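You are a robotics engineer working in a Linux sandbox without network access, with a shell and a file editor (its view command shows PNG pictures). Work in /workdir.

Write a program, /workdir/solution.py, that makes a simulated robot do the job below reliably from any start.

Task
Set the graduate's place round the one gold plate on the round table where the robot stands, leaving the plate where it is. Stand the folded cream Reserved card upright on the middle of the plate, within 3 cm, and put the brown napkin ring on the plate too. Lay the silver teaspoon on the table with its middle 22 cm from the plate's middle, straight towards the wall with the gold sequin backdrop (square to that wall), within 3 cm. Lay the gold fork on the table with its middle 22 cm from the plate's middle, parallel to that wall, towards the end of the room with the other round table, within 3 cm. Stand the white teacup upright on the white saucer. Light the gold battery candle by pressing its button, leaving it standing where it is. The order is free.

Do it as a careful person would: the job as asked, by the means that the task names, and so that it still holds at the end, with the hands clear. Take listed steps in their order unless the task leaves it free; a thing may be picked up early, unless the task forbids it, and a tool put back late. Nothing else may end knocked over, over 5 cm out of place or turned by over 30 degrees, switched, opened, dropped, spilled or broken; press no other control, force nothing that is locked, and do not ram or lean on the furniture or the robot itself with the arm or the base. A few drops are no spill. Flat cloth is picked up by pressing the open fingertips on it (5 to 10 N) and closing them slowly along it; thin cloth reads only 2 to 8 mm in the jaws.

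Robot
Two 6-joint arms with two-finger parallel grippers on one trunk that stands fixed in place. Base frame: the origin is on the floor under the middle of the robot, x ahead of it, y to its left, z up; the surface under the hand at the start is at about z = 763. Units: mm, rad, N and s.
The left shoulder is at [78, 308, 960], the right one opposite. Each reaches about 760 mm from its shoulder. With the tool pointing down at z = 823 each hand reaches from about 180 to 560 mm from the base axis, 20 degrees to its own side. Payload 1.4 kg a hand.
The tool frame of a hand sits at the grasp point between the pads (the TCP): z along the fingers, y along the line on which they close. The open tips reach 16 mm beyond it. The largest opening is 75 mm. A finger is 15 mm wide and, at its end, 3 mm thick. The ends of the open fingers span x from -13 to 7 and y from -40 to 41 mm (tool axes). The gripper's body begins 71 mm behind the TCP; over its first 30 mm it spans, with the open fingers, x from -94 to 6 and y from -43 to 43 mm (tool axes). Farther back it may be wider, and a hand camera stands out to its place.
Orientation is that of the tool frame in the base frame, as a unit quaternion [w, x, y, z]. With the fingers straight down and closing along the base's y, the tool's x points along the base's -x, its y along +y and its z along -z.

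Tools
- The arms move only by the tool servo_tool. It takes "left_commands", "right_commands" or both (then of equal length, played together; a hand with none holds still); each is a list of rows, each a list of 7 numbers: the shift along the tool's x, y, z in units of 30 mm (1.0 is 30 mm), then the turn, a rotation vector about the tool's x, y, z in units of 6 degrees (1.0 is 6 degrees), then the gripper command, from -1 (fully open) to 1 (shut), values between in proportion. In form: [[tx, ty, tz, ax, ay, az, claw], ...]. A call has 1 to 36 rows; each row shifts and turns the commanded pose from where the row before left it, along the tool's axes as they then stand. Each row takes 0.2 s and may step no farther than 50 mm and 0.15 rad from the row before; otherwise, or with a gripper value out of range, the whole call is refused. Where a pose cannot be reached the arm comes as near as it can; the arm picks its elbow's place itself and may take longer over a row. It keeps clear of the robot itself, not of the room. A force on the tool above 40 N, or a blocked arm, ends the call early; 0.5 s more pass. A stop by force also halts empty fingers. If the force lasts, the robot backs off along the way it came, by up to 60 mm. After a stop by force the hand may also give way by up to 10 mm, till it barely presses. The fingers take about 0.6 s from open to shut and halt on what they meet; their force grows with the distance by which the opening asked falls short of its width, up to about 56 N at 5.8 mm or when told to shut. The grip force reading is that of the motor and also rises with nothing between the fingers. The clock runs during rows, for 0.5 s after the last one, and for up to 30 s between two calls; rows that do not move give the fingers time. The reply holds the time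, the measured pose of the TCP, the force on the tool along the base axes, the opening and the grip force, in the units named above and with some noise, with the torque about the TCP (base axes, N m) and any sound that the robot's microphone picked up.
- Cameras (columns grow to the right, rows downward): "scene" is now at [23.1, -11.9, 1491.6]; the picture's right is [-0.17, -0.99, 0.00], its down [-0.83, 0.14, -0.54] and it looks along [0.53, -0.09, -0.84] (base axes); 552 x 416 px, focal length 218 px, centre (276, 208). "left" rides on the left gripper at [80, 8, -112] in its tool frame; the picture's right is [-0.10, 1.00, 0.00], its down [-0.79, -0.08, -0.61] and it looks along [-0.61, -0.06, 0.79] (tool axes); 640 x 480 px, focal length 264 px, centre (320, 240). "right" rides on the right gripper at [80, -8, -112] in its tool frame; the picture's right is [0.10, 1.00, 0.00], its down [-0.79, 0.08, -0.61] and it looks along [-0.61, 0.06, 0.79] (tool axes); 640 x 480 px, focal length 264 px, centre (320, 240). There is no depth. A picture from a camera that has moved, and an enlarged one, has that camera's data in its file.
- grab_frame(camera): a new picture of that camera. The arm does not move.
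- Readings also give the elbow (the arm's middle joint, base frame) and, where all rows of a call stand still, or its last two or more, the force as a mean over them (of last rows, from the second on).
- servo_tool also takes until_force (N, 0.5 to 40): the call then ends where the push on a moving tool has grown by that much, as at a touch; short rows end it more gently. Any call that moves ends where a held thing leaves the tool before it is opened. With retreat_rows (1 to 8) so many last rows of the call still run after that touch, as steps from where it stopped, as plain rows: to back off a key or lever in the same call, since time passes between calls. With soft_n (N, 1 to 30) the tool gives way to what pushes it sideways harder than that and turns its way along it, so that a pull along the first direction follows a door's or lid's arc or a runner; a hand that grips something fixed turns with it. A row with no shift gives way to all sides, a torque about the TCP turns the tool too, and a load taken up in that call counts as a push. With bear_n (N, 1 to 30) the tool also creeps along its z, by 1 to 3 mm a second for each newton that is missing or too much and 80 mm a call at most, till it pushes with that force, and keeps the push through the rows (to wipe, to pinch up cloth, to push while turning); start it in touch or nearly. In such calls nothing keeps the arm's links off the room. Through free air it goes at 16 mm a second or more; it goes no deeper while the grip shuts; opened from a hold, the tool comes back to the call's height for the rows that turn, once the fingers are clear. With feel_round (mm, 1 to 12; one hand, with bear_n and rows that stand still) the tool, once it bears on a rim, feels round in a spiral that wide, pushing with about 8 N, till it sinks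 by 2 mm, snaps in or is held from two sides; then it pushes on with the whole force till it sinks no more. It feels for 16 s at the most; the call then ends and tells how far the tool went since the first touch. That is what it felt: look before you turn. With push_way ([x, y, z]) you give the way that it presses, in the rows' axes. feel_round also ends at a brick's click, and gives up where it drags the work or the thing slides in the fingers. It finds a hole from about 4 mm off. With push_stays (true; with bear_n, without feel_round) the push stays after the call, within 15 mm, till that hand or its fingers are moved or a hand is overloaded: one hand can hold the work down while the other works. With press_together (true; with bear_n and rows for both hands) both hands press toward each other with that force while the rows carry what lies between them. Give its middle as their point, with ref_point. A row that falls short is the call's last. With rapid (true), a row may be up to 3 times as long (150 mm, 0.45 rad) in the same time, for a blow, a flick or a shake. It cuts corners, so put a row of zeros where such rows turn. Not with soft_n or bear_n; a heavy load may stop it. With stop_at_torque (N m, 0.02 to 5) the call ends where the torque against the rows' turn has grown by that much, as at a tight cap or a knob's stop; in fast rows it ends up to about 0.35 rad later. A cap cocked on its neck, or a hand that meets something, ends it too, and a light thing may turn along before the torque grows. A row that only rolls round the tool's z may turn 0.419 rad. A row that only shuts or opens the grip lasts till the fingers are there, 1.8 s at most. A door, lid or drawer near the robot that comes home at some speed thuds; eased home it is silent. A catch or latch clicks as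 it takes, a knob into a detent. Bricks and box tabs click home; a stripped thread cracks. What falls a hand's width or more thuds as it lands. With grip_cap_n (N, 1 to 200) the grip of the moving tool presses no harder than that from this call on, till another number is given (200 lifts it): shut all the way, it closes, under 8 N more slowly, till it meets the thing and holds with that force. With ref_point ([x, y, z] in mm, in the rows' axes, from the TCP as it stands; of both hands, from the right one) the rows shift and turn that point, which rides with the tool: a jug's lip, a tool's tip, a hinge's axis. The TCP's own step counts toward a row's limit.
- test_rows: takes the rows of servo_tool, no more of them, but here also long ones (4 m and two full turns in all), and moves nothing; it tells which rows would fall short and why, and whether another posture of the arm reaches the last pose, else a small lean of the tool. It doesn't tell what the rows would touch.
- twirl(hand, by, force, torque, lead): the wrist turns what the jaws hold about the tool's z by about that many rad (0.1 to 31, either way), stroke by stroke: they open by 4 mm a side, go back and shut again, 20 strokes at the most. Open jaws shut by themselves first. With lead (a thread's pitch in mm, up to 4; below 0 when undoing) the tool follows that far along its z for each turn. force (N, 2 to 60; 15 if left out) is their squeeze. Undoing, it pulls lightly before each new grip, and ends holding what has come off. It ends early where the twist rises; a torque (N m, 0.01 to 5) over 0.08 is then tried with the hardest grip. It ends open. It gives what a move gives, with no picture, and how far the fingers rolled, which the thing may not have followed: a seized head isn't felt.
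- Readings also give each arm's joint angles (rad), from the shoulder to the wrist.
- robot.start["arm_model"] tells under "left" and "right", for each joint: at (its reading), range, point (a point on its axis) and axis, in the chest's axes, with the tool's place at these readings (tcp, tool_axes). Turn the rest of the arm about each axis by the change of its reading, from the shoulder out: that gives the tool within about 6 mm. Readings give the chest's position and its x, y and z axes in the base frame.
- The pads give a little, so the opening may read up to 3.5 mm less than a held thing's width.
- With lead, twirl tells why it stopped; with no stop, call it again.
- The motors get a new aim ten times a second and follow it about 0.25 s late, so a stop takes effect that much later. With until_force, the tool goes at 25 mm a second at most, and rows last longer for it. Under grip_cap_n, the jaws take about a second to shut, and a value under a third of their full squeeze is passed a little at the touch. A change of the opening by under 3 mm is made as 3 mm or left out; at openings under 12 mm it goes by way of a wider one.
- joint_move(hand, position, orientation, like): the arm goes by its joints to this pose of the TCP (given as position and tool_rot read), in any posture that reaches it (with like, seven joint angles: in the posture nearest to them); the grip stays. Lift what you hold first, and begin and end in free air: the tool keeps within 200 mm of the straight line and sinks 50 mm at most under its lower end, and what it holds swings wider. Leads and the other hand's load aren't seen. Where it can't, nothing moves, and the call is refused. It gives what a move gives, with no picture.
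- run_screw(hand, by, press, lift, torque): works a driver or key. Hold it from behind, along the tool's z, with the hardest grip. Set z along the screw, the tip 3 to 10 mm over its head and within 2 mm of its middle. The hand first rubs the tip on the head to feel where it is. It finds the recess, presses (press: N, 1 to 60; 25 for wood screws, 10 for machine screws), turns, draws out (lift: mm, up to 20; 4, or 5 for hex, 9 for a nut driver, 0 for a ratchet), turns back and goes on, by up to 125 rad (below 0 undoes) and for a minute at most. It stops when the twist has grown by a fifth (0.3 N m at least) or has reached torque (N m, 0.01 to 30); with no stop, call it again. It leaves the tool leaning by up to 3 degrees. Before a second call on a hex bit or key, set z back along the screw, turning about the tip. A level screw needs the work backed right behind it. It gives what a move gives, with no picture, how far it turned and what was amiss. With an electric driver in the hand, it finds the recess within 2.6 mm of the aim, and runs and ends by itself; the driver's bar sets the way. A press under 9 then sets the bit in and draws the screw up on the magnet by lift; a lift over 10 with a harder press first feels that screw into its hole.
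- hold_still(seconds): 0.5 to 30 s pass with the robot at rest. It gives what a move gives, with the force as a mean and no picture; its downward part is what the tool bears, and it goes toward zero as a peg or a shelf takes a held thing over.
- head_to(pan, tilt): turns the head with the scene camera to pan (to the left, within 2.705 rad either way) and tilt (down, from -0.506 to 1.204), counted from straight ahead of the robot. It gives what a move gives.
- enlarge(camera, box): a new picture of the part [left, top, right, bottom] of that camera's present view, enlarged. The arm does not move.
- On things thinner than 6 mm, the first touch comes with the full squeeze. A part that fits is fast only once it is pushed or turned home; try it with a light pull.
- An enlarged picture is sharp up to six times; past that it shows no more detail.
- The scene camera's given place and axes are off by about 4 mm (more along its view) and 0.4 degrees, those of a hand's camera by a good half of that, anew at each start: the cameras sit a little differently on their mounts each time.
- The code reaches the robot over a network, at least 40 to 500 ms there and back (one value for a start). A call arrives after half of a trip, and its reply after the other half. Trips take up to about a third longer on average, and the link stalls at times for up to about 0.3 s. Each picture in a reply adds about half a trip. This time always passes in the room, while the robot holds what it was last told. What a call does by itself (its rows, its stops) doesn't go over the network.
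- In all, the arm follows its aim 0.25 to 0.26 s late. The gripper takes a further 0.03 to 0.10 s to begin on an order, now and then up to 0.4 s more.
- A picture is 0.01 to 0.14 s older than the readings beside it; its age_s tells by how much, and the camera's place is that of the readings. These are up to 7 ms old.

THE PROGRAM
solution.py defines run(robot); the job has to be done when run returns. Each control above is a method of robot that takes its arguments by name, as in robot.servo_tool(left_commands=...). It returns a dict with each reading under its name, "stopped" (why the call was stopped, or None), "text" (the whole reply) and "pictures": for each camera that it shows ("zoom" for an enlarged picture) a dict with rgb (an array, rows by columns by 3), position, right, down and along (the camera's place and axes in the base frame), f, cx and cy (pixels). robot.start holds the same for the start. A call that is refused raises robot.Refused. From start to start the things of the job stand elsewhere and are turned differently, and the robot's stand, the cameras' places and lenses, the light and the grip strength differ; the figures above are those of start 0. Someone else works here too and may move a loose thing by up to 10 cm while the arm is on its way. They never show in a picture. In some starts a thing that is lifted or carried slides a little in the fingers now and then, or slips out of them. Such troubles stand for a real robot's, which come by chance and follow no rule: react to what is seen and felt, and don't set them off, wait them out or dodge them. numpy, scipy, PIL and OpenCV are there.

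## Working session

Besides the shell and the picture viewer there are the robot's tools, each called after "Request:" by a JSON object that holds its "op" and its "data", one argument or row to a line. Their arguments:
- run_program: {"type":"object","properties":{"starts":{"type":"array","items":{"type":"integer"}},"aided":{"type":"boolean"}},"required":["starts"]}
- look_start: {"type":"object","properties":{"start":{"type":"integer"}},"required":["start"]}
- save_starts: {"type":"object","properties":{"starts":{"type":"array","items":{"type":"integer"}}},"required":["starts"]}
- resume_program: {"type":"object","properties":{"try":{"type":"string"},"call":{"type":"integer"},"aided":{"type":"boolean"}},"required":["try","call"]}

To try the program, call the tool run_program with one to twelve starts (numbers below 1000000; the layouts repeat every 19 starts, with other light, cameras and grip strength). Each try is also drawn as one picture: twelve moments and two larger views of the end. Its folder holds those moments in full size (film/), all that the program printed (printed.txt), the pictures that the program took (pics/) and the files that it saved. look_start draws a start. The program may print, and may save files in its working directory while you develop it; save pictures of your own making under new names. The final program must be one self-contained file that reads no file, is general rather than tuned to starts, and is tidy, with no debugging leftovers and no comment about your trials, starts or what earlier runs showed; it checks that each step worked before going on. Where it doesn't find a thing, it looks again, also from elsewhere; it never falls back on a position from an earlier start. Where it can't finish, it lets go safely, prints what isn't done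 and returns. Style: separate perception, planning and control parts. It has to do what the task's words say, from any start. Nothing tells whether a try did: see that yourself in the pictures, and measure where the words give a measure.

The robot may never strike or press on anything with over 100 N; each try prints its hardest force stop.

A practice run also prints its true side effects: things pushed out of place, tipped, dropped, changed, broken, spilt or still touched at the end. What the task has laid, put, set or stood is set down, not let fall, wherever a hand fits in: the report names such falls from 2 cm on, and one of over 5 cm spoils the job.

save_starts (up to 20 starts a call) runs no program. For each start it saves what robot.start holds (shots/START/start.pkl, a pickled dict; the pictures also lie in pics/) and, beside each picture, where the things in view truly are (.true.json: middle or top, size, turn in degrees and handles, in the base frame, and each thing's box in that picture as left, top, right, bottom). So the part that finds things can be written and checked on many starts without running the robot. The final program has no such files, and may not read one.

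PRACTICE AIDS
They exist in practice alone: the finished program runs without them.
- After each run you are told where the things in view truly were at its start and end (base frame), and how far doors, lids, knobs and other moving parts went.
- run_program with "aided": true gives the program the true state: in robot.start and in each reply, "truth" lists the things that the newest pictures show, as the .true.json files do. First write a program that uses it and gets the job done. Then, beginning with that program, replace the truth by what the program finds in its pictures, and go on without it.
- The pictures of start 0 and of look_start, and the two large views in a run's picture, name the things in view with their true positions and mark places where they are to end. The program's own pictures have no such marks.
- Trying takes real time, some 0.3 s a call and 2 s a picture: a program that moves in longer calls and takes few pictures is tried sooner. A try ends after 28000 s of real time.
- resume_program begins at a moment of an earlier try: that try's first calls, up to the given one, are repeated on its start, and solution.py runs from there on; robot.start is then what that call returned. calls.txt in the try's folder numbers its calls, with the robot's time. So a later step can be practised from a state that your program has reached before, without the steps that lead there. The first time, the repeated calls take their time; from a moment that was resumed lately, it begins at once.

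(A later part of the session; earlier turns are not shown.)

Request:
{"op": "run_program", "data": {
  "starts": [38,39,42,44,48,52,53,54]
}}

```text
start 38: the program ran to its end; ended at 375 s after 283 calls; force stops 0; side effects: none; picture: runs/019_start38/film.png
truly, at the start (base frame, mm): table card middle [586.0, 103.0, 791.0], turned 0.0 degrees; charger top [431.0, -106.0, 767.0], turned -135.0 degrees; teaspoon middle [397.0, -424.0, 770.0], turned 0.0 degrees; front round table top [1025.0, -106.0, 763.0], turned -135.0 degrees; fork middle [478.0, 232.0, 771.0], turned 0.0 degrees; napkin ring middle [756.0, 261.0, 777.0], turned -44.0 degrees; teacup middle [495.0, -572.0, 794.0], turned 146.0 degrees; gold candle button middle [632.0, -99.0, 858.0], slid to -0.0 (shut 0.0, open 2.0); charger plate middle [431.0, -106.0, 772.0], turned -135.0 degrees; battery candle middle [651.0, -99.0, 825.0], turned -90.0 degrees; saucer middle [647.0, -384.0, 773.0], turned 137.0 degrees
truly, at the end (base frame, mm): table card middle [433.0, -104.0, 795.0], turned -111.0 degrees; charger top [431.0, -106.0, 767.0], turned -135.0 degrees; teaspoon middle [586.0, -262.0, 770.0], turned 19.0 degrees; front round table top [1025.0, -106.0, 763.0], turned -135.0 degrees; fork middle [590.0, 46.0, 771.0], turned -40.0 degrees; napkin ring middle [774.0, 259.0, 777.0], turned -115.0 degrees; teacup middle [642.0, -380.0, 800.0], turned 152.0 degrees; gold candle button middle [632.0, -99.0, 858.0], slid to -0.0 (shut 0.0, open 2.0)
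truly, parts that move: gold candle button slides from 0 (shut) to 2 (open) mm: -0 at the start, -0 to 1.5 on the way, -0 at the end
Setback: test drop at r 127.
Setback: the left arm was stopped: stopped in row 5 (left hand): the held thing left the tool; the commanded pose is now the measured one.
Setback: test drop at r 27.
Not done: ring.

start 39: the program ran to its end; ended at 101 s after 66 calls; force stops 1, the hardest at 40 N; side effects: none; picture: runs/019_start39/film.png
truly, at the start (base frame, mm): table card middle [488.0, 45.0, 791.0], turned 0.0 degrees; charger top [361.0, -177.0, 767.0], turned -135.0 degrees; teaspoon middle [346.0, -417.0, 770.0], turned 0.0 degrees; front round table top [955.0, -177.0, 763.0], turned -135.0 degrees; fork middle [496.0, 252.0, 771.0], turned 0.0 degrees; napkin ring middle [633.0, 156.0, 777.0], turned -17.0 degrees; teacup middle [497.0, -646.0, 794.0], turned -62.0 degrees; gold candle button middle [561.0, -170.0, 858.0], slid to -0.0 (shut 0.0, open 2.0); charger plate middle [361.0, -177.0, 772.0], turned -135.0 degrees; battery candle middle [580.0, -170.0, 825.0], turned -90.0 degrees; saucer middle [590.0, -468.0, 773.0], turned -35.0 degrees
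truly, at the end (base frame, mm): table card middle [492.0, 47.0, 791.0], turned 0.0 degrees; charger top [361.0, -177.0, 767.0], turned -135.0 degrees; teaspoon middle [346.0, -417.0, 770.0], turned 0.0 degrees; front round table top [955.0, -177.0, 763.0], turned -135.0 degrees; fork middle [496.0, 252.0, 771.0], turned 0.0 degrees; napkin ring middle [633.0, 156.0, 777.0], turned -17.0 degrees; teacup middle [497.0, -646.0, 794.0], turned -62.0 degrees; saucer top [590.0, -468.0, 769.0], turned -35.0 degrees; gold candle button middle [561.0, -170.0, 858.0], slid to -0.0 (shut 0.0, open 2.0); battery candle middle [580.0, -170.0, 825.0], turned -90.0 degrees; charger plate middle [361.0, -177.0, 772.0], turned -135.0 degrees
truly, parts that move: gold candle button slides from 0 (shut) to 2 (open) mm: -0 at the start, -0 to -0 on the way, -0 at the end
CRASH ; return _move(s, kind, arm, plan)
                                                                                                                                       ~~~~~^^^^^^^^^^^^^^^^^^^^
  File "solution.py", line 1480, in move
    self.put_back(arm, plan.hold, self.things[kind])
    ~~~~~~~~~~~~~^^^^^^^^^^^^^^^^^^^^^^^^^^^^^^^^^^^
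  File "solution.py", line 1467, in put_back
    self.carry(arm, hold, origin)
    ~~~~~~~~~~^^^^^^^^^^^^^^^^^^^
  File "solution.py", line 1601, in _carryf
    i = next(i for i, p in enumerate(pts) if distance(pose_in(p, hold), dish.xy) < r)
StopIteration

start 42: the program ran to its end; ended at 542 s after 429 calls; force stops 0; side effects: teacup tipped; teacup was let fall 4 cm into its place; picture: runs/019_start42/film.png
truly, at the start (base frame, mm): table card middle [568.0, 87.0, 791.0], turned 0.0 degrees; charger top [431.0, -106.0, 767.0], turned -135.0 degrees; teaspoon middle [417.0, -346.0, 770.0], turned 0.0 degrees; front round table top [1025.0, -106.0, 763.0], turned -135.0 degrees; fork middle [496.0, 277.0, 771.0], turned 0.0 degrees; napkin ring middle [663.0, 202.0, 777.0], turned -163.0 degrees; teacup middle [495.0, -545.0, 794.0], turned 172.0 degrees; gold candle button middle [632.0, -99.0, 858.0], slid to -0.0 (shut 0.0, open 2.0); charger plate middle [431.0, -106.0, 772.0], turned -135.0 degrees; battery candle middle [651.0, -99.0, 825.0], turned -90.0 degrees
truly, at the end (base frame, mm): table card middle [432.0, -105.0, 795.0], turned -110.0 degrees; charger top [431.0, -106.0, 767.0], turned -135.0 degrees; teaspoon middle [589.0, -258.0, 770.0], turned 20.0 degrees; front round table top [1025.0, -106.0, 763.0], turned -135.0 degrees; fork middle [588.0, 47.0, 771.0], turned -30.0 degrees; napkin ring middle [371.0, -84.0, 781.0], turned -95.0 degrees; teacup middle [576.0, -482.0, 792.0], turned 162.0 degrees; saucer top [666.0, -396.0, 769.0], turned 148.0 degrees; gold candle button middle [632.0, -99.0, 858.0], slid to -0.0 (shut 0.0, open 2.0)
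truly, parts that move: gold candle button slides from 0 (shut) to 2 (open) mm: -0 at the start, -0 to 1.8 on the way, -0 at the end
Setback: test drop at r 132.
Setback: test drop at r 180.
Setback: the left arm was stopped: stopped in row 14 (left hand): the held thing left the tool; the commanded pose is now the measured one.
Setback: test drop at r 56.
Not done: cup.

start 44: the program ran to its end; ended at 492 s after 377 calls; force stops 0; side effects: teacup tipped; teacup was let fall 4 cm into its place; picture: runs/019_start44/film.png
truly, at the start (base frame, mm): table card middle [577.0, 76.0, 791.0], turned 0.0 degrees; charger top [396.0, -141.0, 767.0], turned -135.0 degrees; teaspoon middle [382.0, -382.0, 770.0], turned 0.0 degrees; front round table top [990.0, -141.0, 763.0], turned -135.0 degrees; fork middle [469.0, 257.0, 771.0], turned 0.0 degrees; napkin ring middle [616.0, 221.0, 777.0], turned 1.0 degrees; teacup middle [495.0, -616.0, 794.0], turned -8.0 degrees; gold candle button middle [596.0, -134.0, 858.0], slid to -0.0 (shut 0.0, open 2.0); charger plate middle [396.0, -141.0, 772.0], turned -135.0 degrees; battery candle middle [615.0, -134.0, 825.0], turned -90.0 degrees
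truly, at the end (base frame, mm): table card middle [397.0, -142.0, 795.0], turned -110.0 degrees; charger top [396.0, -141.0, 767.0], turned -135.0 degrees; teaspoon middle [550.0, -295.0, 770.0], turned 20.0 degrees; fork middle [553.0, 11.0, 771.0], turned -31.0 degrees; napkin ring middle [331.0, -118.0, 781.0], turned -4.0 degrees; teacup middle [639.0, -417.0, 798.0], turned -16.0 degrees; saucer top [644.0, -406.0, 769.0], turned -41.0 degrees; gold candle button middle [599.0, -133.0, 858.0], slid to -0.0 (shut 0.0, open 2.0)
truly, parts that move: gold candle button slides from 0 (shut) to 2 (open) mm: -0 at the start, -0 to 0.1 on the way, -0 at the end
Setback: test drop at r 191.
Setback: test drop at r 154.
Setback: test drop at r 52.
Not done: cup.

start 48: the program ran to its end; ended at 449 s after 310 calls; force stops 0; side effects: none; picture: runs/019_start48/film.png
truly, at the start (base frame, mm): table card middle [509.0, 113.0, 791.0], turned 0.0 degrees; charger top [431.0, -106.0, 767.0], turned -135.0 degrees; teaspoon middle [417.0, -346.0, 770.0], turned 0.0 degrees; front round table top [1025.0, -106.0, 763.0], turned -135.0 degrees; fork middle [554.0, 307.0, 771.0], turned 0.0 degrees; napkin ring middle [728.0, 225.0, 777.0], turned -73.0 degrees; teacup middle [504.0, -541.0, 794.0], turned -149.0 degrees; gold candle button middle [632.0, -99.0, 858.0], slid to -0.0 (shut 0.0, open 2.0); charger plate middle [431.0, -106.0, 772.0], turned -135.0 degrees; battery candle middle [651.0, -99.0, 825.0], turned -90.0 degrees
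truly, at the end (base frame, mm): table card middle [435.0, -105.0, 795.0], turned 69.0 degrees; charger top [431.0, -106.0, 767.0], turned -135.0 degrees; teaspoon middle [588.0, -261.0, 770.0], turned 17.0 degrees; front round table top [1025.0, -106.0, 763.0], turned -135.0 degrees; fork middle [590.0, 48.0, 771.0], turned -41.0 degrees; napkin ring middle [363.0, -81.0, 781.0], turned -77.0 degrees; teacup middle [659.0, -449.0, 800.0], turned -160.0 degrees; gold candle button middle [632.0, -99.0, 858.0], slid to -0.0 (shut 0.0, open 2.0)
truly, parts that move: gold candle button slides from 0 (shut) to 2 (open) mm: -0 at the start, -0 to 0.7 on the way, -0 at the end
Setback: test drop at r 195.
Setback: test drop at r 157.
Setback: test drop at r 38.
The place is set.

start 52: the program ran to its end; ended at 467 s after 312 calls; force stops 0; side effects: none; picture: runs/019_start52/film.png
truly, at the start (base frame, mm): table card middle [539.0, 83.0, 791.0], turned 0.0 degrees; charger top [431.0, -177.0, 767.0], turned -135.0 degrees; teaspoon middle [374.0, -456.0, 770.0], turned 0.0 degrees; front round table top [1025.0, -177.0, 763.0], turned -135.0 degrees; fork middle [461.0, 245.0, 771.0], turned 0.0 degrees; napkin ring middle [699.0, 110.0, 777.0], turned -7.0 degrees; teacup middle [476.0, -621.0, 794.0], turned -88.0 degrees; gold candle button middle [632.0, -170.0, 858.0], slid to -0.0 (shut 0.0, open 2.0); charger plate middle [431.0, -177.0, 772.0], turned -135.0 degrees; battery candle middle [651.0, -170.0, 825.0], turned -90.0 degrees
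truly, at the end (base frame, mm): table card middle [430.0, -179.0, 795.0], turned 70.0 degrees; charger top [431.0, -177.0, 767.0], turned -135.0 degrees; teaspoon middle [590.0, -330.0, 770.0], turned 19.0 degrees; front round table top [1025.0, -177.0, 763.0], turned -135.0 degrees; fork middle [589.0, -24.0, 771.0], turned -40.0 degrees; napkin ring middle [369.0, -155.0, 781.0], turned 73.0 degrees; teacup middle [657.0, -456.0, 800.0], turned -98.0 degrees; gold candle button middle [632.0, -170.0, 858.0], slid to -0.0 (shut 0.0, open 2.0)
truly, parts that move: gold candle button slides from 0 (shut) to 2 (open) mm: -0 at the start, -0 to 1.7 on the way, -0 at the end
Setback: test drop at r 181.
Setback: test drop at r 172.
Setback: test drop at r 37.
The place is set.

start 53: the program ran to its end; ended at 501 s after 315 calls; force stops 0; side effects: none; picture: runs/019_start53/film.png
truly, at the start (base frame, mm): table card middle [605.0, 108.0, 791.0], turned 0.0 degrees; charger top [431.0, -106.0, 767.0], turned -135.0 degrees; teaspoon middle [392.0, -421.0, 770.0], turned 0.0 degrees; front round table top [1025.0, -106.0, 763.0], turned -135.0 degrees; fork middle [507.0, 275.0, 771.0], turned 0.0 degrees; napkin ring middle [718.0, 245.0, 777.0], turned -54.0 degrees; teacup middle [507.0, -565.0, 794.0], turned -135.0 degrees; gold candle button middle [632.0, -99.0, 858.0], slid to -0.0 (shut 0.0, open 2.0); charger plate middle [431.0, -106.0, 772.0], turned -135.0 degrees; saucer middle [617.0, -415.0, 773.0], turned -54.0 degrees; battery candle middle [651.0, -99.0, 825.0], turned -90.0 degrees
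truly, at the end (base frame, mm): table card middle [435.0, -112.0, 795.0], turned -101.0 degrees; charger top [431.0, -106.0, 767.0], turned -135.0 degrees; teaspoon middle [589.0, -261.0, 770.0], turned 20.0 degrees; front round table top [1025.0, -106.0, 763.0], turned -135.0 degrees; fork middle [589.0, 49.0, 771.0], turned -40.0 degrees; napkin ring middle [366.0, -82.0, 781.0], turned -5.0 degrees; teacup middle [602.0, -430.0, 800.0], turned -140.0 degrees; gold candle button middle [632.0, -99.0, 858.0], slid to -0.0 (shut 0.0, open 2.0)
truly, parts that move: gold candle button slides from 0 (shut) to 2 (open) mm: -0 at the start, -0 to 1.5 on the way, -0 at the end
Setback: the card is not where it was.
Setback: test drop at r 189.
Setback: test drop at r 46.
Setback: the cup is not where it was.
The place is set.

start 54: the program ran to its end; ended at 597 s after 445 calls; force stops 0; side effects: napkin ring tipped; saucer was pushed out of place; napkin ring was let fall 3 cm into its place; picture: runs/019_start54/film.png
truly, at the start (base frame, mm): table card middle [566.0, 91.0, 791.0], turned 0.0 degrees; charger top [396.0, -141.0, 767.0], turned -135.0 degrees; teaspoon middle [382.0, -382.0, 770.0], turned 0.0 degrees; front round table top [990.0, -141.0, 763.0], turned -135.0 degrees; fork middle [437.0, 233.0, 771.0], turned 0.0 degrees; napkin ring middle [660.0, 187.0, 777.0], turned -151.0 degrees; teacup middle [429.0, -549.0, 794.0], turned -5.0 degrees; gold candle button middle [596.0, -134.0, 858.0], slid to -0.0 (shut 0.0, open 2.0); charger plate middle [396.0, -141.0, 772.0], turned -135.0 degrees; battery candle middle [615.0, -134.0, 825.0], turned -90.0 degrees; saucer middle [562.0, -423.0, 773.0], turned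 127.0 degrees
truly, at the end (base frame, mm): table card middle [402.0, -138.0, 795.0], turned -110.0 degrees; charger top [396.0, -141.0, 767.0], turned -135.0 degrees; teaspoon middle [557.0, -296.0, 770.0], turned 20.0 degrees; fork middle [553.0, 13.0, 771.0], turned -30.0 degrees; napkin ring middle [390.0, 59.0, 786.0], turned -178.0 degrees; teacup middle [631.0, -392.0, 800.0], turned -16.0 degrees; saucer top [615.0, -389.0, 769.0], turned 120.0 degrees; gold candle button middle [596.0, -134.0, 858.0], slid to -0.0 (shut 0.0, open 2.0)
truly, parts that move: gold candle button slides from 0 (shut) to 2 (open) mm: -0 at the start, -0 to 1.3 on the way, -0 at the end
Setback: test drop at r 184.
Setback: the card is not where it was.
Setback: test drop at r 161.
Setback: test drop at r 25.
Not done: ring.
```

```bash
cd /workdir/runs; echo 38; awk '/MOVE left ring/{f=1} f{print; if(/SURVEY/)exit}' 019_start38/log.txt | cut -c1-170 | grep -v confirm | head -40; echo 39; awk '/MOVE/{f=1} f{print}' 019_start39/log.txt | cut -c1-190 | head -32
```

```text
38
MOVE left ring cost 3.2 [ 4.2  0.  11.   0.  55.   0. ] [363.2 -82.8 350. ]
    111 open w 72.0
    112 l at [685. 263. 855. -10.  55.  -1.] miss [ 2.5 -5.4  1.3] lead [ 0.   0.3  1.1 -0.7] m 0.40 w 72.0
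   look 114 innov [ 0.1  0.   0.1 -2.9  1.3  1.1] ring:0.77[ 3.1 -0.2]
    115 l at [756. 258. 809. -10.  55.   0.] miss [-0.4  0.8  0.6] lead [-0.2  0.9 -0.7  0.5] m 0.16 w 72.0
   look 117 innov [-0.   0.3  0.  -0.1  0.2  2. ] ring:0.92[-0.  -0.3]
    118 l at [755. 258. 786.  -9.  55.   0.] miss [-0.8  1.   0.1] lead [-0.2  0.9  0.4 -0.8] m 0.17 w 72.0
    119 l at [755. 256. 779.  -9.  55.  -0.] miss [-1.  -0.7 -2.7] lead [-0.2  1.  -0.4 -0. ] m 0.18 w 72.0
    120 l at [758. 257. 779.  -9.  56.   0.] miss [ 2.1 -0.2  3.7] lead [-0.1  1.1 -1.   0.1] m 0.17 w 72.0
    121 l at [753. 258. 769.  -9.  54.  -0.] miss [-2.8  1.1 -5.7] lead [-0.1  0.9 -0.5  0.5] m 0.17 w 72.0
   lower -> False [-2.8  1.1 -4.5]
    122 shut w 45.3 15.0 [752.  257.7 767.4  -8.9  53.9  -0.1]
   TEXT 123 ['stopped in row 5 (left hand): the held thing left the tool; the commanded pose is now the measured one']
   STOP 123 stopped in row 5 (left hand): the held thing left the tool; the commanded pose is now the measured one
SETBACK the left arm was stopped: stopped in row 5 (left hand): the held thing left the tool; the commanded pose is now the measured one
    125 open w 57.0
    126 l at [751. 258. 840.  -9.  53.  -0.] miss [-0.7  0.2 -5.6] lead [ 0.2 -0.9 -0.8  0.7] m 0.14 w 57.0
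    127 l at [149. 546. 987.  68.  16.  -0.] miss [-0.8 -4.1  2. ] lead [ 0.3  0.5 -0.7  0.8] m 0.37 w 57.0
SURVEY 130 plate[ 429 -107  -19]0.73 candle[ 646  -99 -180]0.84 saucer[ 644 -383   -5]0.80 card[ 431 -105 -111]0.88 ring[767 256   0]0.89 fork[472 229   0]0.72 cup[ 504 -
39
MOVE right card cost 0.8 [-2.1  0.  36.   0.  25.   0. ] [ 360.4 -178.8   60. ]
    52 open w 46.0
    53 r at [462.  43. 880.  -0.  25.   0.] miss [0.6 2.9 1.2] lead [-0.2 -0.1  1.6 -0.9] m 0.21 w 46.0
   look 55 innov [-1.2  0.8  0.4 -1.4 -2.3 -4. ] candle:0.70[-0.  -1.4] ring:0.50[1.1 0.2] fork:0.37[-1.1  0.4] card:0.78[-0.3  0.2]
    56 r at [481.  37. 829.  -0.  24.  -1.] miss [-3.3 -3.9 -3.5] lead [-0.2  0.4  0.3 -0.8] m 0.23 w 46.0
   look 58 innov [-0.1 -0.  -0.2  1.2  1.3 -0.7] plate:0.00[-0.9 -1.3] candle:0.61[0.  0.8] ring:0.44[1.7 0.3] fork:0.25[-1.  1.] card:0.86[0.5 1.1]
    59 r at [484.  44. 812.  -0.  25.   0.] miss [-0.4  2.3  1.1] lead [-0.2  0.4  0.9 -0.8] m 0.24 w 46.0
    60 r at [483.  41. 805.  -0.  25.  -0.] miss [-1.4 -0.5 -3.4] lead [-0.3  0.3  0.3 -0.4] m 0.25 w 46.0
    61 r at [486.  42. 803.  -0.  25.   0.] miss [0.8 0.8 2.5] lead [-0.3  0.8  0.2 -0.2] m 0.25 w 46.0
    62 r at [484.  42. 800.  -0.  25.  -0.] miss [-0.4 -0.2  0.7] lead [-0.3  0.8 -0.2 -0.1] m 0.25 w 46.0
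   lower -> False [-0.4 -0.2  0.9]
   TEXT 63 ['stopped in row 5 (right hand): the force on the tool passed its limit at 40 N (the readings are from after the stop); the commanded pose is now the measured one']
   STOP 63 stopped in row 5 (right hand): the force on the tool passed its limit at 40 N (the readings are from after the stop); the commanded pose is now the measured one
SETBACK the right arm was stopped: stopped in row 5 (right hand): the force on the tool passed its limit at 40 N (the readings are from after the stop); the commanded pose is now the measure
    65 r at [489.  44. 824.  -0.  26.   1.] miss [-2.  -1.8 -0.9] lead [ 0.  -0.9  0.1 -0.7] m 0.23 w 6.1
    66 open w 35.7
Traceback (most recent call last):
  File "solution.py", line 1476, in move
    self.pick(arm, kind, plan.hold)
    ~~~~~~~~~^^^^^^^^^^^^^^^^^^^^^^
  File "solution.py", line 1429, in pick
    arm.shut(GRIPS[kind].force)
    ~~~~~~~~^^^^^^^^^^^^^^^^^^^
  File "solution.py", line 1553, in f
    r = orig(self, *a, **k); after(self, r, *a, **k); return r
  File "solution.py", line 1311, in shut
    self.send([[0] * 6 + [1.0]] * 5, grip_cap_n=force)
    ~~~~~~~~~^^^^^^^^^^^^^^^^^^^^^^^^^^^^^^^^^^^^^^^^^
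  File "solution.py", line 1218, in send
    raise Setback(f'the {self.hand} arm was stopped: {trouble}')
<run_path>.Setback: the right arm was stopped: stopped in row 5 (right hand): the force on the tool passed its limit at 40 N (the readings are from after the stop); the commanded pose is now
```

```bash
cd /workdir/runs; awk '/MOVE right cup/{f=1} f{print; if(/SURVEY/)c++; if(c==2)exit}' 019_start54/log.txt | cut -c1-170 | grep -v -E "confirm.*(ring|card|fork|spoon|plate|candle)" | head -70; grep -E "SURVEY" 019_start54/log.txt | grep -o "saucer[^a-z]*" | tr '\n' ' '; grep "confirm.*ring" 019_start54/log.txt | head -8
```

```text
MOVE right cup cost 0.0 [-33.3  22.5  41.   50.   15.   -7. ] [ 554.2 -422.3    0. ]
    266 open w 36.4
    267 r at [ 369. -530.  884.   46.   15.   -7.] miss [ 0.6 -1.   0.4] lead [ 0.2  0.3  0.9 -0.6] m 0.46 w 36.4
   look 269 innov [ 0.9  0.   0.6  0.5  3.1 -4.4] plate:0.00[0.6 0.1] saucer:0.36[-1.3 -0.2] spoon:0.35[-0.6  1.7] cup:0.57[-0.2 -2.2]
    270 r at [ 377. -522.  839.   46.   15.   -7.] miss [-0.4  0.1  0.6] lead [ 0.3  0.3  1.  -0.9] m 0.43 w 36.4
   look 272 innov [ 0.  -0.3  0.1  0.4  0.7 -0. ] plate:0.00[ 0.2 -0.6] saucer:0.31[-1.3  0.2] cup:0.61[-0.3 -0.1]
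    273 r at [ 377. -521.  815.   46.   15.   -7.] miss [-0.6  1.1 -1.1] lead [ 0.2  0.3  0.8 -0.8] m 0.41 w 36.4
    274 r at [ 378. -522.  811.   46.   15.   -7.] miss [ 0.5 -0.  -0. ] lead [ 0.2  0.2  1.1 -0.9] m 0.41 w 36.4
    275 r at [ 376. -522.  807.   46.   15.   -7.] miss [-1.  -0.  -0.2] lead [ 0.   0.2  1.  -1. ] m 0.41 w 36.4
    276 r at [ 377. -521.  803.   46.   15.   -7.] miss [-0.1  0.5 -0.6] lead [ 0.2  0.1  1.  -1. ] m 0.41 w 36.4
   lower -> False [-0.1  0.5 -0.6]
    277 shut w 3.3 34.0 [ 377.6 -521.4  803.3   46.1   15.1   -7. ]
    278 r at [ 374. -518.  839.   46.   15.   -6.] miss [-3.2  3.  -3.2] lead [ 0.1 -1.3 -0.1 -0.8] m 0.43 w 2.2
    279 r at [ 498. -417.  841.   49.   14.   -7.] miss [-4.3 -1.7 -0.7] lead [ 0.3  0.1 -0.8 -0.6] m 0.42 w 2.2
    280 open w 45.6
    281 r at [ 505. -419.  874.   49.   15.   -8.] miss [ 7.2 -1.4  2.7] lead [ 0.3 -1.2 -0.   0.1] m 0.39 w 45.6
    282 shut w 0.0 46.0 [ 506.3 -418.4  877.9   49.4   14.9   -8.2]
SETBACK test drop at r 25
    283 open w 27.8
    284 r at [ 508. -418.  919.   49.   15.   -8.] miss [ 1.3 -0.1  0.8] lead [ 0.2 -1.2 -0.2  0.3] m 0.33 w 27.8
    285 r at [ 151. -548.  987.  -68.   15.    0.] miss [1.1 1.9 2. ] lead [-0.4 -0.6  0.7  0.1] m 0.39 w 27.8
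   confirm 291 saucer 0.40 [ 600.9 -389.4] -> (0.62, array([ 606.5, -388.4,   16.1]))
   confirm 293 cup 0.34 [ 503.1 -442.5] -> (0.54, array([ 513.7, -441.2,  -16. ]))
SURVEY 306 plate[ 392 -143   -7]0.62 candle[ 608 -137 -180]0.82 saucer[ 607 -388   16]0.62 card[ 399 -139   70]0.89 ring[ 388   19 -357]0.00 fork[546   9 -30]0.69 cup[ 51
   glow -0.20
LIT 307 False
MOVE right cup cost 0.0 [-36.7 -16.4  41.  300.   15.    7. ] [ 606.5 -388.4  340. ]
    308 open w 35.7
    309 r at [ 472. -434.  886.  -76.   15.    7.] miss [1.4 0.  2. ] lead [ 0.1  0.2  1.5 -1.1] m 0.43 w 35.7
   look 311 innov [-0.2 -0.2  0.1 -1.5 -1.7 -0.9] saucer:0.50[1.4 0.5] cup:0.58[1.1 2. ]
    312 r at [ 473. -446.  836.  -77.   15.    7.] miss [-1.8 -1.4 -1.6] lead [-0.1  0.5  0.6 -0.5] m 0.46 w 35.7
   look 314 innov [ 0.1 -0.2 -0.1  0.   0.6  0.1] saucer:0.35[ 1.4 -0.2] cup:0.54[-1.1 -1.1]
    315 r at [ 474. -445.  816.  -77.   15.    7.] miss [-0.2 -0.2 -0.4] lead [ 0.2  0.6  0.6 -0.3] m 0.47 w 35.7
    316 r at [ 473. -445.  811.  -77.   15.    7.] miss [-0.8 -0.2 -0.7] lead [ 0.1  0.5  0.7 -0.5] m 0.47 w 35.7
    317 r at [ 474. -446.  807.  -77.   15.    7.] miss [-0.1 -0.5  0.1] lead [ 0.1  0.3  1.1 -0.9] m 0.47 w 35.7
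    318 r at [ 473. -444.  804.  -77.   15.    7.] miss [-0.4  1.  -0.5] lead [ 0.   0.4  0.9 -0.9] m 0.48 w 35.7
   lower -> False [-0.4  1.  -0.5]
    319 shut w 4.8 30.8 [ 473.8 -444.4  801.4  -77.2   14.9    7.3]
    320 r at [ 468. -442.  832.  -77.   14.    5.] miss [-5.8  2.6 -9.6] lead [ 0.1 -1.9 -0.1 -0.8] m 0.45 w 4.8
    321 r at [ 476. -445.  844.  -77.   15.    8.] miss [ 1.7 -1.   2.3] lead [-0.1 -1.6 -0.2 -1. ] m 0.45 w 4.8
    322 r at [ 566. -391.  845.  -80.   15.    7.] miss [-0.8 -0.1  2.7] lead [ 0.4 -0.5  0.3 -1.1] m 0.24 w 4.8
   look 324 innov [ 0.1  0.4  0.1 -1.7 -0.2  1.5] saucer:0.57[2.5 0.4]
    325 r at [ 568. -391.  834.  -80.   15.    7.] miss [-0.9  0.1  1.7] lead [ 0.4 -0.4  1.3 -2.1] m 0.24 w 4.8
    326 r at [ 569. -390.  822.  -80.   15.    7.] miss [ 0.1  0.7 -0.3] lead [ 0.3 -0.6  1.7 -2.4] m 0.25 w 4.8
    327 r at [ 567. -391.  813.  -80.   15.    7.] miss [-1.6 -0.6 -4.4] lead [ 0.1 -1.1  0.7 -1.6] m 0.27 w 4.8
    328 r at [ 568. -390.  811.  -80.   15.    7.] miss [-0.4  0.5  1.8] lead [ 0.3 -0.5  1.3 -2.3] m 0.26 w 4.8
    329 r at [ 573. -392.  810.  -80.   15.    8.] miss [ 4.1 -1.2  2.8] lead [-0.  -0.3  1.5 -1.7] m 0.27 w 4.8
    330 r at [ 572. -392.  810.  -80.   15.    8.] miss [ 3.3 -1.1  4. ] lead [ 0.2  0.1  1.5 -0.5] m 0.27 w 4.8
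   lower -> True [ 3.9 -0.2  0.2]
    332 open w 27.8
    333 r at [ 579. -392.  855.  -80.   16.    9.] miss [ 6.3 -1.3  4.9] lead [ 0.2 -1.6  0.9 -0.5] m 0.22 w 27.8
    334 r at [ 152. -549.  986.  -68.   16.    0.] miss [1.7 0.8 1.5] lead [-0.3 -0.6  1.   0.2] m 0.40 w 27.8
   confirm 341 cup 0.38 [ 612.4 -390. ] -> (0.48, array([ 611.6, -389.1, -380.3]))
SURVEY 353 plate[ 392 -143   -7]0.62 candle[ 608 -137 -180]0.82 saucer[ 609 -388   16]0.57 card[ 399 -139   70]0.89 ring[ 388   19 -357]0.00 fork[546   9 -30]0.69 cup[ 61
saucer[ 554 -422    7]0.74  saucer[ 554 -422    7]0.74  saucer[ 554 -422    7]0.74  saucer[ 554 -422    7]0.74  saucer[ 554 -422    7]0.74  saucer[ 554 -422    7]0.74  saucer[ 554 -422    7]0.74  saucer[ 554 -422    7]0.74  saucer[ 554 -422    7]0.74  saucer[ 607 -388   16]0.62  saucer[ 609 -388   16]0.57  saucer[ 609 -388   16]0.57  saucer[ 609 -388   16]0.57  saucer[ 609 -388   16]0.57  saucer[ 609 -388   16]0.57     confirm 27 ring 0.62 [655.1 178.7] -> (0.85, array([656. , 179.2,  10.6]))
   confirm 146 ring 0.38 [390.7  61.8] -> None
   confirm 152 ring 0.36 [391.2  65.2] -> None
   confirm 158 ring 0.42 [385.   49.8] -> None
   confirm 195 ring 0.37 [392.2  61.6] -> None
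   confirm 202 ring 0.36 [391.   65.1] -> None
   confirm 208 ring 0.42 [386.4  49.2] -> None
   confirm 251 ring 0.36 [392.6  63. ] -> None
```

```bash
cd /workdir; sed -n 58,66p runs/019_start39/calls.txt | cut -c1-250; cat > solution.py <<'E'
import numpy as np
def run(robot):
    def show(t,r): print(t,r['right_position'],'F',r['right_force'],'w',r['right_grip_width'],r['right_grasp_force'],r.get('stopped'))
    show('start',robot.start)
    show('still',robot.hold_still(seconds=0.5))
    show('shut',robot.servo_tool(right_commands=[[0]*6+[1.0]]*5,grip_cap_n=7))
    show('still',robot.hold_still(seconds=0.5))
    robot.grab_frame(camera='right')
E
cd dev; python3 - <<'E'
import glob,re,collections
D=collections.defaultdict(list)
for f in sorted(glob.glob('/workdir/runs/01[2679]_start*/log.txt')):
    kind=None;held=False;ws=[]
    for l in open(f):
        if l.startswith('MOVE'): kind=l.split()[2];held=False
        elif ' shut w' in l: held=True;w0=float(l.split()[3]);ws=[w0]
        elif held and ' at [' in l: ws.append(float(l.split()[-1]))
        elif l.startswith(('SETBACK','SURVEY')): held=False
        elif 'lower ->' in l and held:
            v=re.findall(r'-?[\d.]+',l.split('[')[1]);D[kind].append((round(float(v[2])),w0,ws[-1],f.split('/')[-2]));held=False
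for k,v in D.items():
    print(k,len(v),'dz',sorted(x[0] for x in v));print('    high',[x for x in v if x[0]>7 or abs(x[1]-x[2])>1.5 and k!='card' or abs(x[1]-x[2])>4])
E
```

```text
58 88.6 s grab_frame
59 90.2 s servo_tool
60 91.0 s servo_tool
61 91.9 s servo_tool
62 92.9 s servo_tool
63 97.4 s servo_tool
64 98.5 s hold_still
65 99.5 s servo_tool
66 101.4 s servo_tool
ring 41 dz [-5, -5, -5, -5, -4, -4, -4, -4, -4, -4, -4, -3, -3, -3, -3, -3, -3, -3, -3, -3, -3, -3, -3, -3, -2, -2, -1, -1, -1, 0, 0, 0, 0, 0, 0, 1, 1, 3, 4, 7, 8]
    high [(8, 44.0, 44.0, '019_start42')]
card 39 dz [-5, -5, -5, -5, -4, -4, -4, -4, -4, -4, -3, -3, -3, -3, -3, -3, -2, -2, -2, -2, -2, -2, -1, -1, -1, -1, -1, 0, 0, 0, 0, 0, 1, 1, 1, 1, 2, 2, 3]
    high []
fork 44 dz [-2, -2, -2, -2, -2, -1, -1, -1, -1, -1, -1, -1, -1, -1, -1, -1, 0, 0, 0, 0, 0, 0, 0, 0, 0, 0, 0, 0, 0, 0, 0, 1, 1, 1, 1, 1, 1, 1, 1, 1, 1, 2, 2, 2]
    high []
spoon 43 dz [-4, -4, -4, -4, -3, -3, -3, -3, -3, -3, -3, -3, -3, -3, -3, -3, -3, -3, -3, -3, -3, -2, -2, -2, -2, -2, -2, -2, -2, -2, -2, -2, -2, -2, -2, -2, -2, -1, -1, 0, 0, 1, 8]
    high [(8, 5.2, 5.2, '017_start56')]
cup 68 dz [-1, -1, -1, 0, 0, 0, 0, 0, 0, 0, 1, 1, 1, 1, 1, 1, 1, 1, 2, 2, 2, 2, 2, 2, 3, 4, 4, 4, 4, 5, 10, 14, 15, 15, 16, 16, 16, 16, 17, 17, 17, 17, 17, 17, 18, 18, 18, 18, 18, 18, 19, 19, 19, 19, 20, 20, 20, 20, 21, 21, 21, 21, 21, 22, 22, 23, 24, 24]
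    high [(21, 5.6, 4.9, '012_start23'), (18, 4.7, 4.3, '012_start23'), (19, 5.1, 4.6, '012_start24'), (19, 7.0, 5.1, '012_start24'), (21, 5.7, 5.1, '012_start24'), (16, 5.7, 5.4, '012_start24'), (18, 8.4, 4.4, '012_start25'), (17, 4.9, 4.9, '012_start25'), (19, 4.2, 3.8, '012_start25'), (23, 7.6, 4.6, '012_start26'), (20, 7.2, 4.9, '012_start26'), (15, 5.3, 4.9, '012_start26'), (19, 4.6, 4.2, '012_start26'), (21, 4.6, 3.8, '012_start26'), (24, 7.7, 4.6, '012_start27'), (17, 9.4, 4.6, '012_start27'), (14, 7.0, 5.3, '012_start27'), (16, 5.8, 5.3, '012_start27'), (17, 4.9, 4.4, '012_start27'), (20, 9.0, 4.7, '012_start28'), (24, 5.9, 4.0, '012_start28'), (21, 5.6, 5.0, '012_start29'), (22, 5.6, 4.8, '012_start29'), (16, 5.6, 5.2, '012_start29'), (17, 4.8, 4.4, '012_start29'), (21, 4.6, 3.9, '012_start30'), (18, 5.1, 4.5, '012_start31'), (17, 4.2, 3.6, '012_start31'), (20, 6.2, 4.7, '012_start33'), (18, 6.5, 4.9, '012_start33'), (17, 7.0, 5.2, '012_start33'), (18, 5.7, 5.2, '012_start33'), (15, 6.2, 5.2, '012_start33'), (16, 5.2, 4.7, '012_start33'), (20, 5.5, 4.3, '012_start34'), (18, 4.3, 3.9, '012_start34'), (22, 7.3, 4.3, '012_start35'), (10, 4.3, 3.7, '019_start38')]
```

Request:
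{"op": "resume_program", "data": {
  "try": "019_start39",
  "call": 62
}}

```text
start 39: the program ran to its end; ended at 99 s after 4 calls; force stops 0; side effects: reserved card is still touched; picture: runs/020_start39/film.png
truly, at the start (base frame, mm): table card middle [488.0, 45.0, 791.0], turned 0.0 degrees; charger top [361.0, -177.0, 767.0], turned -135.0 degrees; teaspoon middle [346.0, -417.0, 770.0], turned 0.0 degrees; front round table top [955.0, -177.0, 763.0], turned -135.0 degrees; fork middle [496.0, 252.0, 771.0], turned 0.0 degrees; napkin ring middle [633.0, 156.0, 777.0], turned -17.0 degrees; teacup middle [497.0, -646.0, 794.0], turned -62.0 degrees; gold candle button middle [561.0, -170.0, 858.0], slid to -0.0 (shut 0.0, open 2.0); charger plate middle [361.0, -177.0, 772.0], turned -135.0 degrees; battery candle middle [580.0, -170.0, 825.0], turned -90.0 degrees; saucer middle [590.0, -468.0, 773.0], turned -35.0 degrees
truly, at the end (base frame, mm): table card middle [488.0, 45.0, 791.0], turned 0.0 degrees; teaspoon middle [346.0, -417.0, 770.0], turned 0.0 degrees; front round table top [955.0, -177.0, 763.0], turned -135.0 degrees; fork middle [496.0, 252.0, 771.0], turned 0.0 degrees; napkin ring middle [633.0, 156.0, 777.0], turned -17.0 degrees; teacup middle [497.0, -646.0, 794.0], turned -62.0 degrees; saucer top [590.0, -468.0, 769.0], turned -35.0 degrees; battery candle middle [580.0, -170.0, 825.0], turned -90.0 degrees; charger plate middle [361.0, -177.0, 772.0], turned -135.0 degrees
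truly, parts that move: gold candle button slides from 0 (shut) to 2 (open) mm: -0 at the start, -0 to -0 on the way, -0 at the end
start [482.0, 57.8, 825.0] F [-10.2, -10.6, 0.2] w 46.0 0.0 None
still [482.5, 58.0, 825.3] F [-5.5, -4.9, -1.1] w 46.0 0.1 None
shut [483.0, 57.8, 823.3] F [-3.0, -1.7, 0.6] w 16.3 7.3 None
still [483.0, 57.8, 823.3] F [-3.4, -1.8, 1.3] w 16.3 7.6 None
```

```bash
cd /workdir; cat > solution.py <<'E'
import numpy as np
def run(robot):
    def show(t,r): print(t,r['time_s'],r['right_position'],'F',r['right_force'],'w',r['right_grip_width'],r['right_grasp_force'],r.get('stopped'))
    show('start',robot.start)
    r=robot.servo_tool(right_commands=[[0]*6+[1.0]]*5,grip_cap_n=7);show('shut',r);print(r['text'][:900])
    show('still',robot.hold_still(seconds=0.5))
    robot.grab_frame(camera='right')
E
cd runs; python3 - <<'E'
import glob,re
for f in sorted(glob.glob('/workdir/runs/01[6789]_start*/log.txt')):
    T={int(l.split()[0]):float(l.split()[1]) for l in open(f.replace('log','calls')) if l[0].isdigit()};kind=None
    for l in open(f):
        if l.startswith('MOVE'): kind=l.split()[2];h=l.split()[1][0]
        elif ' shut w' in l and kind=='card' and float(l.split()[3])>0:
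            n=int(l.split()[0]);print(f'{h} w{l.split()[3]} F{l.split()[4]} {T[n]-T[n-1]:.1f}s',end=' | ')
E
```

```text
l w15.5 F10.2 3.7s | l w17.2 F10.8 3.7s | r w14.3 F10.8 3.6s | l w18.2 F7.5 3.5s | r w19.0 F7.5 3.5s | r w43.0 F6.2 1.9s | r w20.5 F6.6 3.6s | l w17.6 F5.3 3.6s | l w18.2 F7.4 3.8s | r w17.0 F5.5 3.6s | r w17.6 F7.6 3.4s | l w17.0 F6.4 3.7s | l w19.3 F6.8 3.5s | r w17.6 F9.4 3.5s | l w16.8 F11.2 3.7s | l w17.0 F7.1 3.7s | r w11.8 F7.4 3.9s | r w9.1 F6.5 4.0s | l w17.0 F10.2 3.4s | l w18.3 F5.9 3.5s | l w20.5 F6.0 3.4s | r w16.5 F7.8 4.0s | r w18.0 F11.1 4.0s | l w17.0 F8.2 3.6s | r w15.0 F8.5 3.9s | l w14.2 F6.8 3.9s | r w18.8 F4.0 3.4s | l w19.2 F4.5 3.4s | r w14.3 F7.4 4.1s | l w12.8 F6.7 4.3s | l w13.3 F16.3 4.4s | l w14.0 F6.6 4.2s | l w15.0 F10.1 3.6s | r w15.3 F5.1 3.7s | r w19.7 F3.9 3.4s | r w15.3 F5.1 3.7s | r w17.3 F5.6 3.5s | l w14.9 F6.5 3.7s | l w20.8 F4.2 3.1s | l w16.9 F5.5 3.7s | l w16.2 F6.1 3.6s | r w26.2 F6.2 3.0s | l w17.7 F6.9 3.6s | r w18.0 F7.6 4.0s | r w17.7 F7.3 4.0s | r w18.6 F7.5 4.1s | l w17.6 F8.6 3.5s | r w16.9 F8.5 3.5s | l w15.0 F11.3 3.6s | r w17.5 F8.7 3.6s | l w18.5 F7.6 3.5s | r w19.9 F4.8 3.5s | r w17.4 F7.9 3.4s | r w19.4 F8.0 3.4s | r w18.4 F6.3 3.7s | r w15.3 F10.8 3.8s | l w16.2 F6.2 3.7s | l w16.1 F6.3 3.7s | r w16.3 F8.1 3.8s | 
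```

Request:
{"op": "resume_program", "data": {
  "try": "019_start39",
  "call": 62
}}

```text
start 39: the program ran to its end; ended at 99 s after 3 calls; force stops 1, the hardest at 40 N; side effects: reserved card is still touched; picture: runs/021_start39/film.png
truly, at the start (base frame, mm): table card middle [488.0, 45.0, 791.0], turned 0.0 degrees; charger top [361.0, -177.0, 767.0], turned -135.0 degrees; teaspoon middle [346.0, -417.0, 770.0], turned 0.0 degrees; front round table top [955.0, -177.0, 763.0], turned -135.0 degrees; fork middle [496.0, 252.0, 771.0], turned 0.0 degrees; napkin ring middle [633.0, 156.0, 777.0], turned -17.0 degrees; teacup middle [497.0, -646.0, 794.0], turned -62.0 degrees; gold candle button middle [561.0, -170.0, 858.0], slid to -0.0 (shut 0.0, open 2.0); charger plate middle [361.0, -177.0, 772.0], turned -135.0 degrees; battery candle middle [580.0, -170.0, 825.0], turned -90.0 degrees; saucer middle [590.0, -468.0, 773.0], turned -35.0 degrees
truly, at the end (base frame, mm): table card middle [494.0, 49.0, 791.0], turned 0.0 degrees; teaspoon middle [346.0, -417.0, 770.0], turned 0.0 degrees; front round table top [955.0, -177.0, 763.0], turned -135.0 degrees; fork middle [496.0, 252.0, 771.0], turned 0.0 degrees; napkin ring middle [633.0, 156.0, 777.0], turned -17.0 degrees; teacup middle [497.0, -646.0, 794.0], turned -62.0 degrees; saucer top [590.0, -468.0, 769.0], turned -35.0 degrees; battery candle middle [580.0, -170.0, 825.0], turned -90.0 degrees; charger plate middle [361.0, -177.0, 772.0], turned -135.0 degrees
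truly, parts that move: gold candle button slides from 0 (shut) to 2 (open) mm: -0 at the start, -0 to -0 on the way, -0 at the end
start 92.9 [482.0, 57.8, 825.0] F [-10.2, -10.6, 0.2] w 46.0 0.0 None
shut 97.4 [487.8, 62.1, 836.7] F [-1.3, -0.1, 2.0] w 5.7 8.3 stopped in row 5 (right hand): the force on the tool passed its limit at 40 N (the readings are from after the stop); the commanded pose is now the measured one
time_s: 97.4
left_position: [158.4, 550.4, 996.0]
left_tool_rot: [0.118, -0.536, 0.834, 0.06]
left_force: [0.9, -1.0, -0.7]
left_mean force: [1.09, 1.71, 0.78]
left_torque: [0.03, 0.0, -0.01]
left_grip_width: 74.9
left_grasp_force: 0.0
left_joint angles: [-1.213, -0.084, 0.0, 1.831, 1.134, 1.525, -0.066]
left_elbow: [59.2, 298.0, 1223.2]
right_position: [487.8, 62.1, 836.7]
right_tool_rot: [0.259, 0.018, 0.965, 0.017]
right_force: [-1.3, -0.1, 2.0]
right_mean force: [-4.43, -3.89, 0.56]
right_torque: [0.07, 0.02, 0.02]
right_grip_width: 5.7
right_grasp_force: 8.3
right_joint angles: [0.75, 1.002, 0.0, 0.935, 0.787, 1.901, 0.717]
right_elbow: [237.0, -135.1, 1102.0]
right joints allow a turn about the tool's z of: [1.222, -2.793]
chest position: [-0.1, -0.0, 960.1]
chest axes: [[1.0, 0.0, 0.0001], [0.0, 1.0, 0.0], [-0.0001, 0.0, 1.0]]
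head pan, tilt: [-0.251, 0.951]
stops so far: 1, the h
still 98.5 [487.7, 62.3, 836.8] F [1.2, 1.1, 0.4] w 6.1 8.7 None
```

```bash
cd /workdir; cat > solution.py <<'E'
import numpy as np
def run(robot):
    r=robot.hold_still(seconds=0.5);print(r['right_position'],r['right_grip_width'])
    robot.grab_frame(camera='right')
    robot.head_to(pan=-0.75,tilt=0.85)
    robot.enlarge(camera='scene',box=[200,130,400,280])
E
```

```text
(no output)
```

Request:
{"op": "resume_program", "data": {
  "try": "019_start54",
  "call": 278
}}

```text
start 54: the program ran to its end; ended at 424 s after 4 calls; force stops 0; side effects: napkin ring tipped; teacup is still touched; napkin ring was let fall 3 cm into its place; picture: runs/022_start54/film.png
truly, at the start (base frame, mm): table card middle [566.0, 91.0, 791.0], turned 0.0 degrees; charger top [396.0, -141.0, 767.0], turned -135.0 degrees; teaspoon middle [382.0, -382.0, 770.0], turned 0.0 degrees; front round table top [990.0, -141.0, 763.0], turned -135.0 degrees; fork middle [437.0, 233.0, 771.0], turned 0.0 degrees; napkin ring middle [660.0, 187.0, 777.0], turned -151.0 degrees; teacup middle [429.0, -549.0, 794.0], turned -5.0 degrees; gold candle button middle [596.0, -134.0, 858.0], slid to -0.0 (shut 0.0, open 2.0); charger plate middle [396.0, -141.0, 772.0], turned -135.0 degrees; battery candle middle [615.0, -134.0, 825.0], turned -90.0 degrees; saucer middle [562.0, -423.0, 773.0], turned 127.0 degrees
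truly, at the end (base frame, mm): table card middle [402.0, -138.0, 795.0], turned -110.0 degrees; charger top [396.0, -141.0, 767.0], turned -135.0 degrees; teaspoon middle [557.0, -296.0, 770.0], turned 20.0 degrees; front round table top [990.0, -141.0, 763.0], turned -135.0 degrees; fork middle [553.0, 13.0, 771.0], turned -30.0 degrees; napkin ring middle [390.0, 59.0, 786.0], turned -178.0 degrees; teacup middle [421.0, -544.0, 810.0], turned -6.0 degrees; saucer top [562.0, -423.0, 769.0], turned 127.0 degrees; gold candle button middle [596.0, -134.0, 858.0], slid to -0.0 (shut 0.0, open 2.0); saucer middle [562.0, -423.0, 773.0], turned 127.0 degrees; charger plate middle [396.0, -141.0, 772.0], turned -135.0 degrees
truly, parts that move: gold candle button slides from 0 (shut) to 2 (open) mm: -0 at the start, -0 to -0 on the way, -0 at the end
[378.0, -519.2, 860.6] 2.2
```

Request:
{"op": "resume_program", "data": {
  "try": "019_start54",
  "call": 279
}}

```text
start 54: the program ran to its end; ended at 426 s after 4 calls; force stops 0; side effects: napkin ring tipped; saucer was pushed out of place; teacup is still touched; napkin ring was let fall 3 cm into its place; picture: runs/023_start54/film.png
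truly, at the start (base frame, mm): table card middle [566.0, 91.0, 791.0], turned 0.0 degrees; charger top [396.0, -141.0, 767.0], turned -135.0 degrees; teaspoon middle [382.0, -382.0, 770.0], turned 0.0 degrees; front round table top [990.0, -141.0, 763.0], turned -135.0 degrees; fork middle [437.0, 233.0, 771.0], turned 0.0 degrees; napkin ring middle [660.0, 187.0, 777.0], turned -151.0 degrees; teacup middle [429.0, -549.0, 794.0], turned -5.0 degrees; gold candle button middle [596.0, -134.0, 858.0], slid to -0.0 (shut 0.0, open 2.0); charger plate middle [396.0, -141.0, 772.0], turned -135.0 degrees; battery candle middle [615.0, -134.0, 825.0], turned -90.0 degrees; saucer middle [562.0, -423.0, 773.0], turned 127.0 degrees
truly, at the end (base frame, mm): table card middle [402.0, -138.0, 795.0], turned -110.0 degrees; charger top [396.0, -141.0, 767.0], turned -135.0 degrees; teaspoon middle [557.0, -296.0, 770.0], turned 20.0 degrees; front round table top [990.0, -141.0, 763.0], turned -135.0 degrees; fork middle [553.0, 13.0, 771.0], turned -30.0 degrees; napkin ring middle [390.0, 59.0, 786.0], turned -178.0 degrees; teacup middle [547.0, -440.0, 813.0], turned -3.0 degrees; saucer top [614.0, -389.0, 769.0], turned 121.0 degrees; saucer middle [614.0, -389.0, 773.0], turned 121.0 degrees; battery candle middle [615.0, -134.0, 825.0], turned -90.0 degrees; charger plate middle [396.0, -141.0, 772.0], turned -135.0 degrees
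truly, parts that move: gold candle button slides from 0 (shut) to 2 (open) mm: -0 at the start, -0 to -0 on the way, -0 at the end
[503.2, -414.2, 862.9] 2.2
```

```bash
cd /workdir/runs; ls 022_start54/pics 023_start54/pics; python3 - <<'E'
import cv2,glob,numpy as np
rows=[]
for r in ('022','023'):
    fs=sorted(glob.glob(f'/workdir/runs/{r}_start54/pics/*.png'));ims=[cv2.imread(f) for f in fs if 'right' in f or 'zoom' in f][-2:]
    rows.append(np.hstack([cv2.resize(i,(640,480)) for i in ims]))
cv2.imwrite('/workdir/dev/s.png',np.vstack(rows))
E
```

```text
022_start54/pics:
319_right.json
319_right.png
321_zoom.json
321_zoom.png

023_start54/pics:
321_right.json
321_right.png
323_zoom.json
323_zoom.png
```

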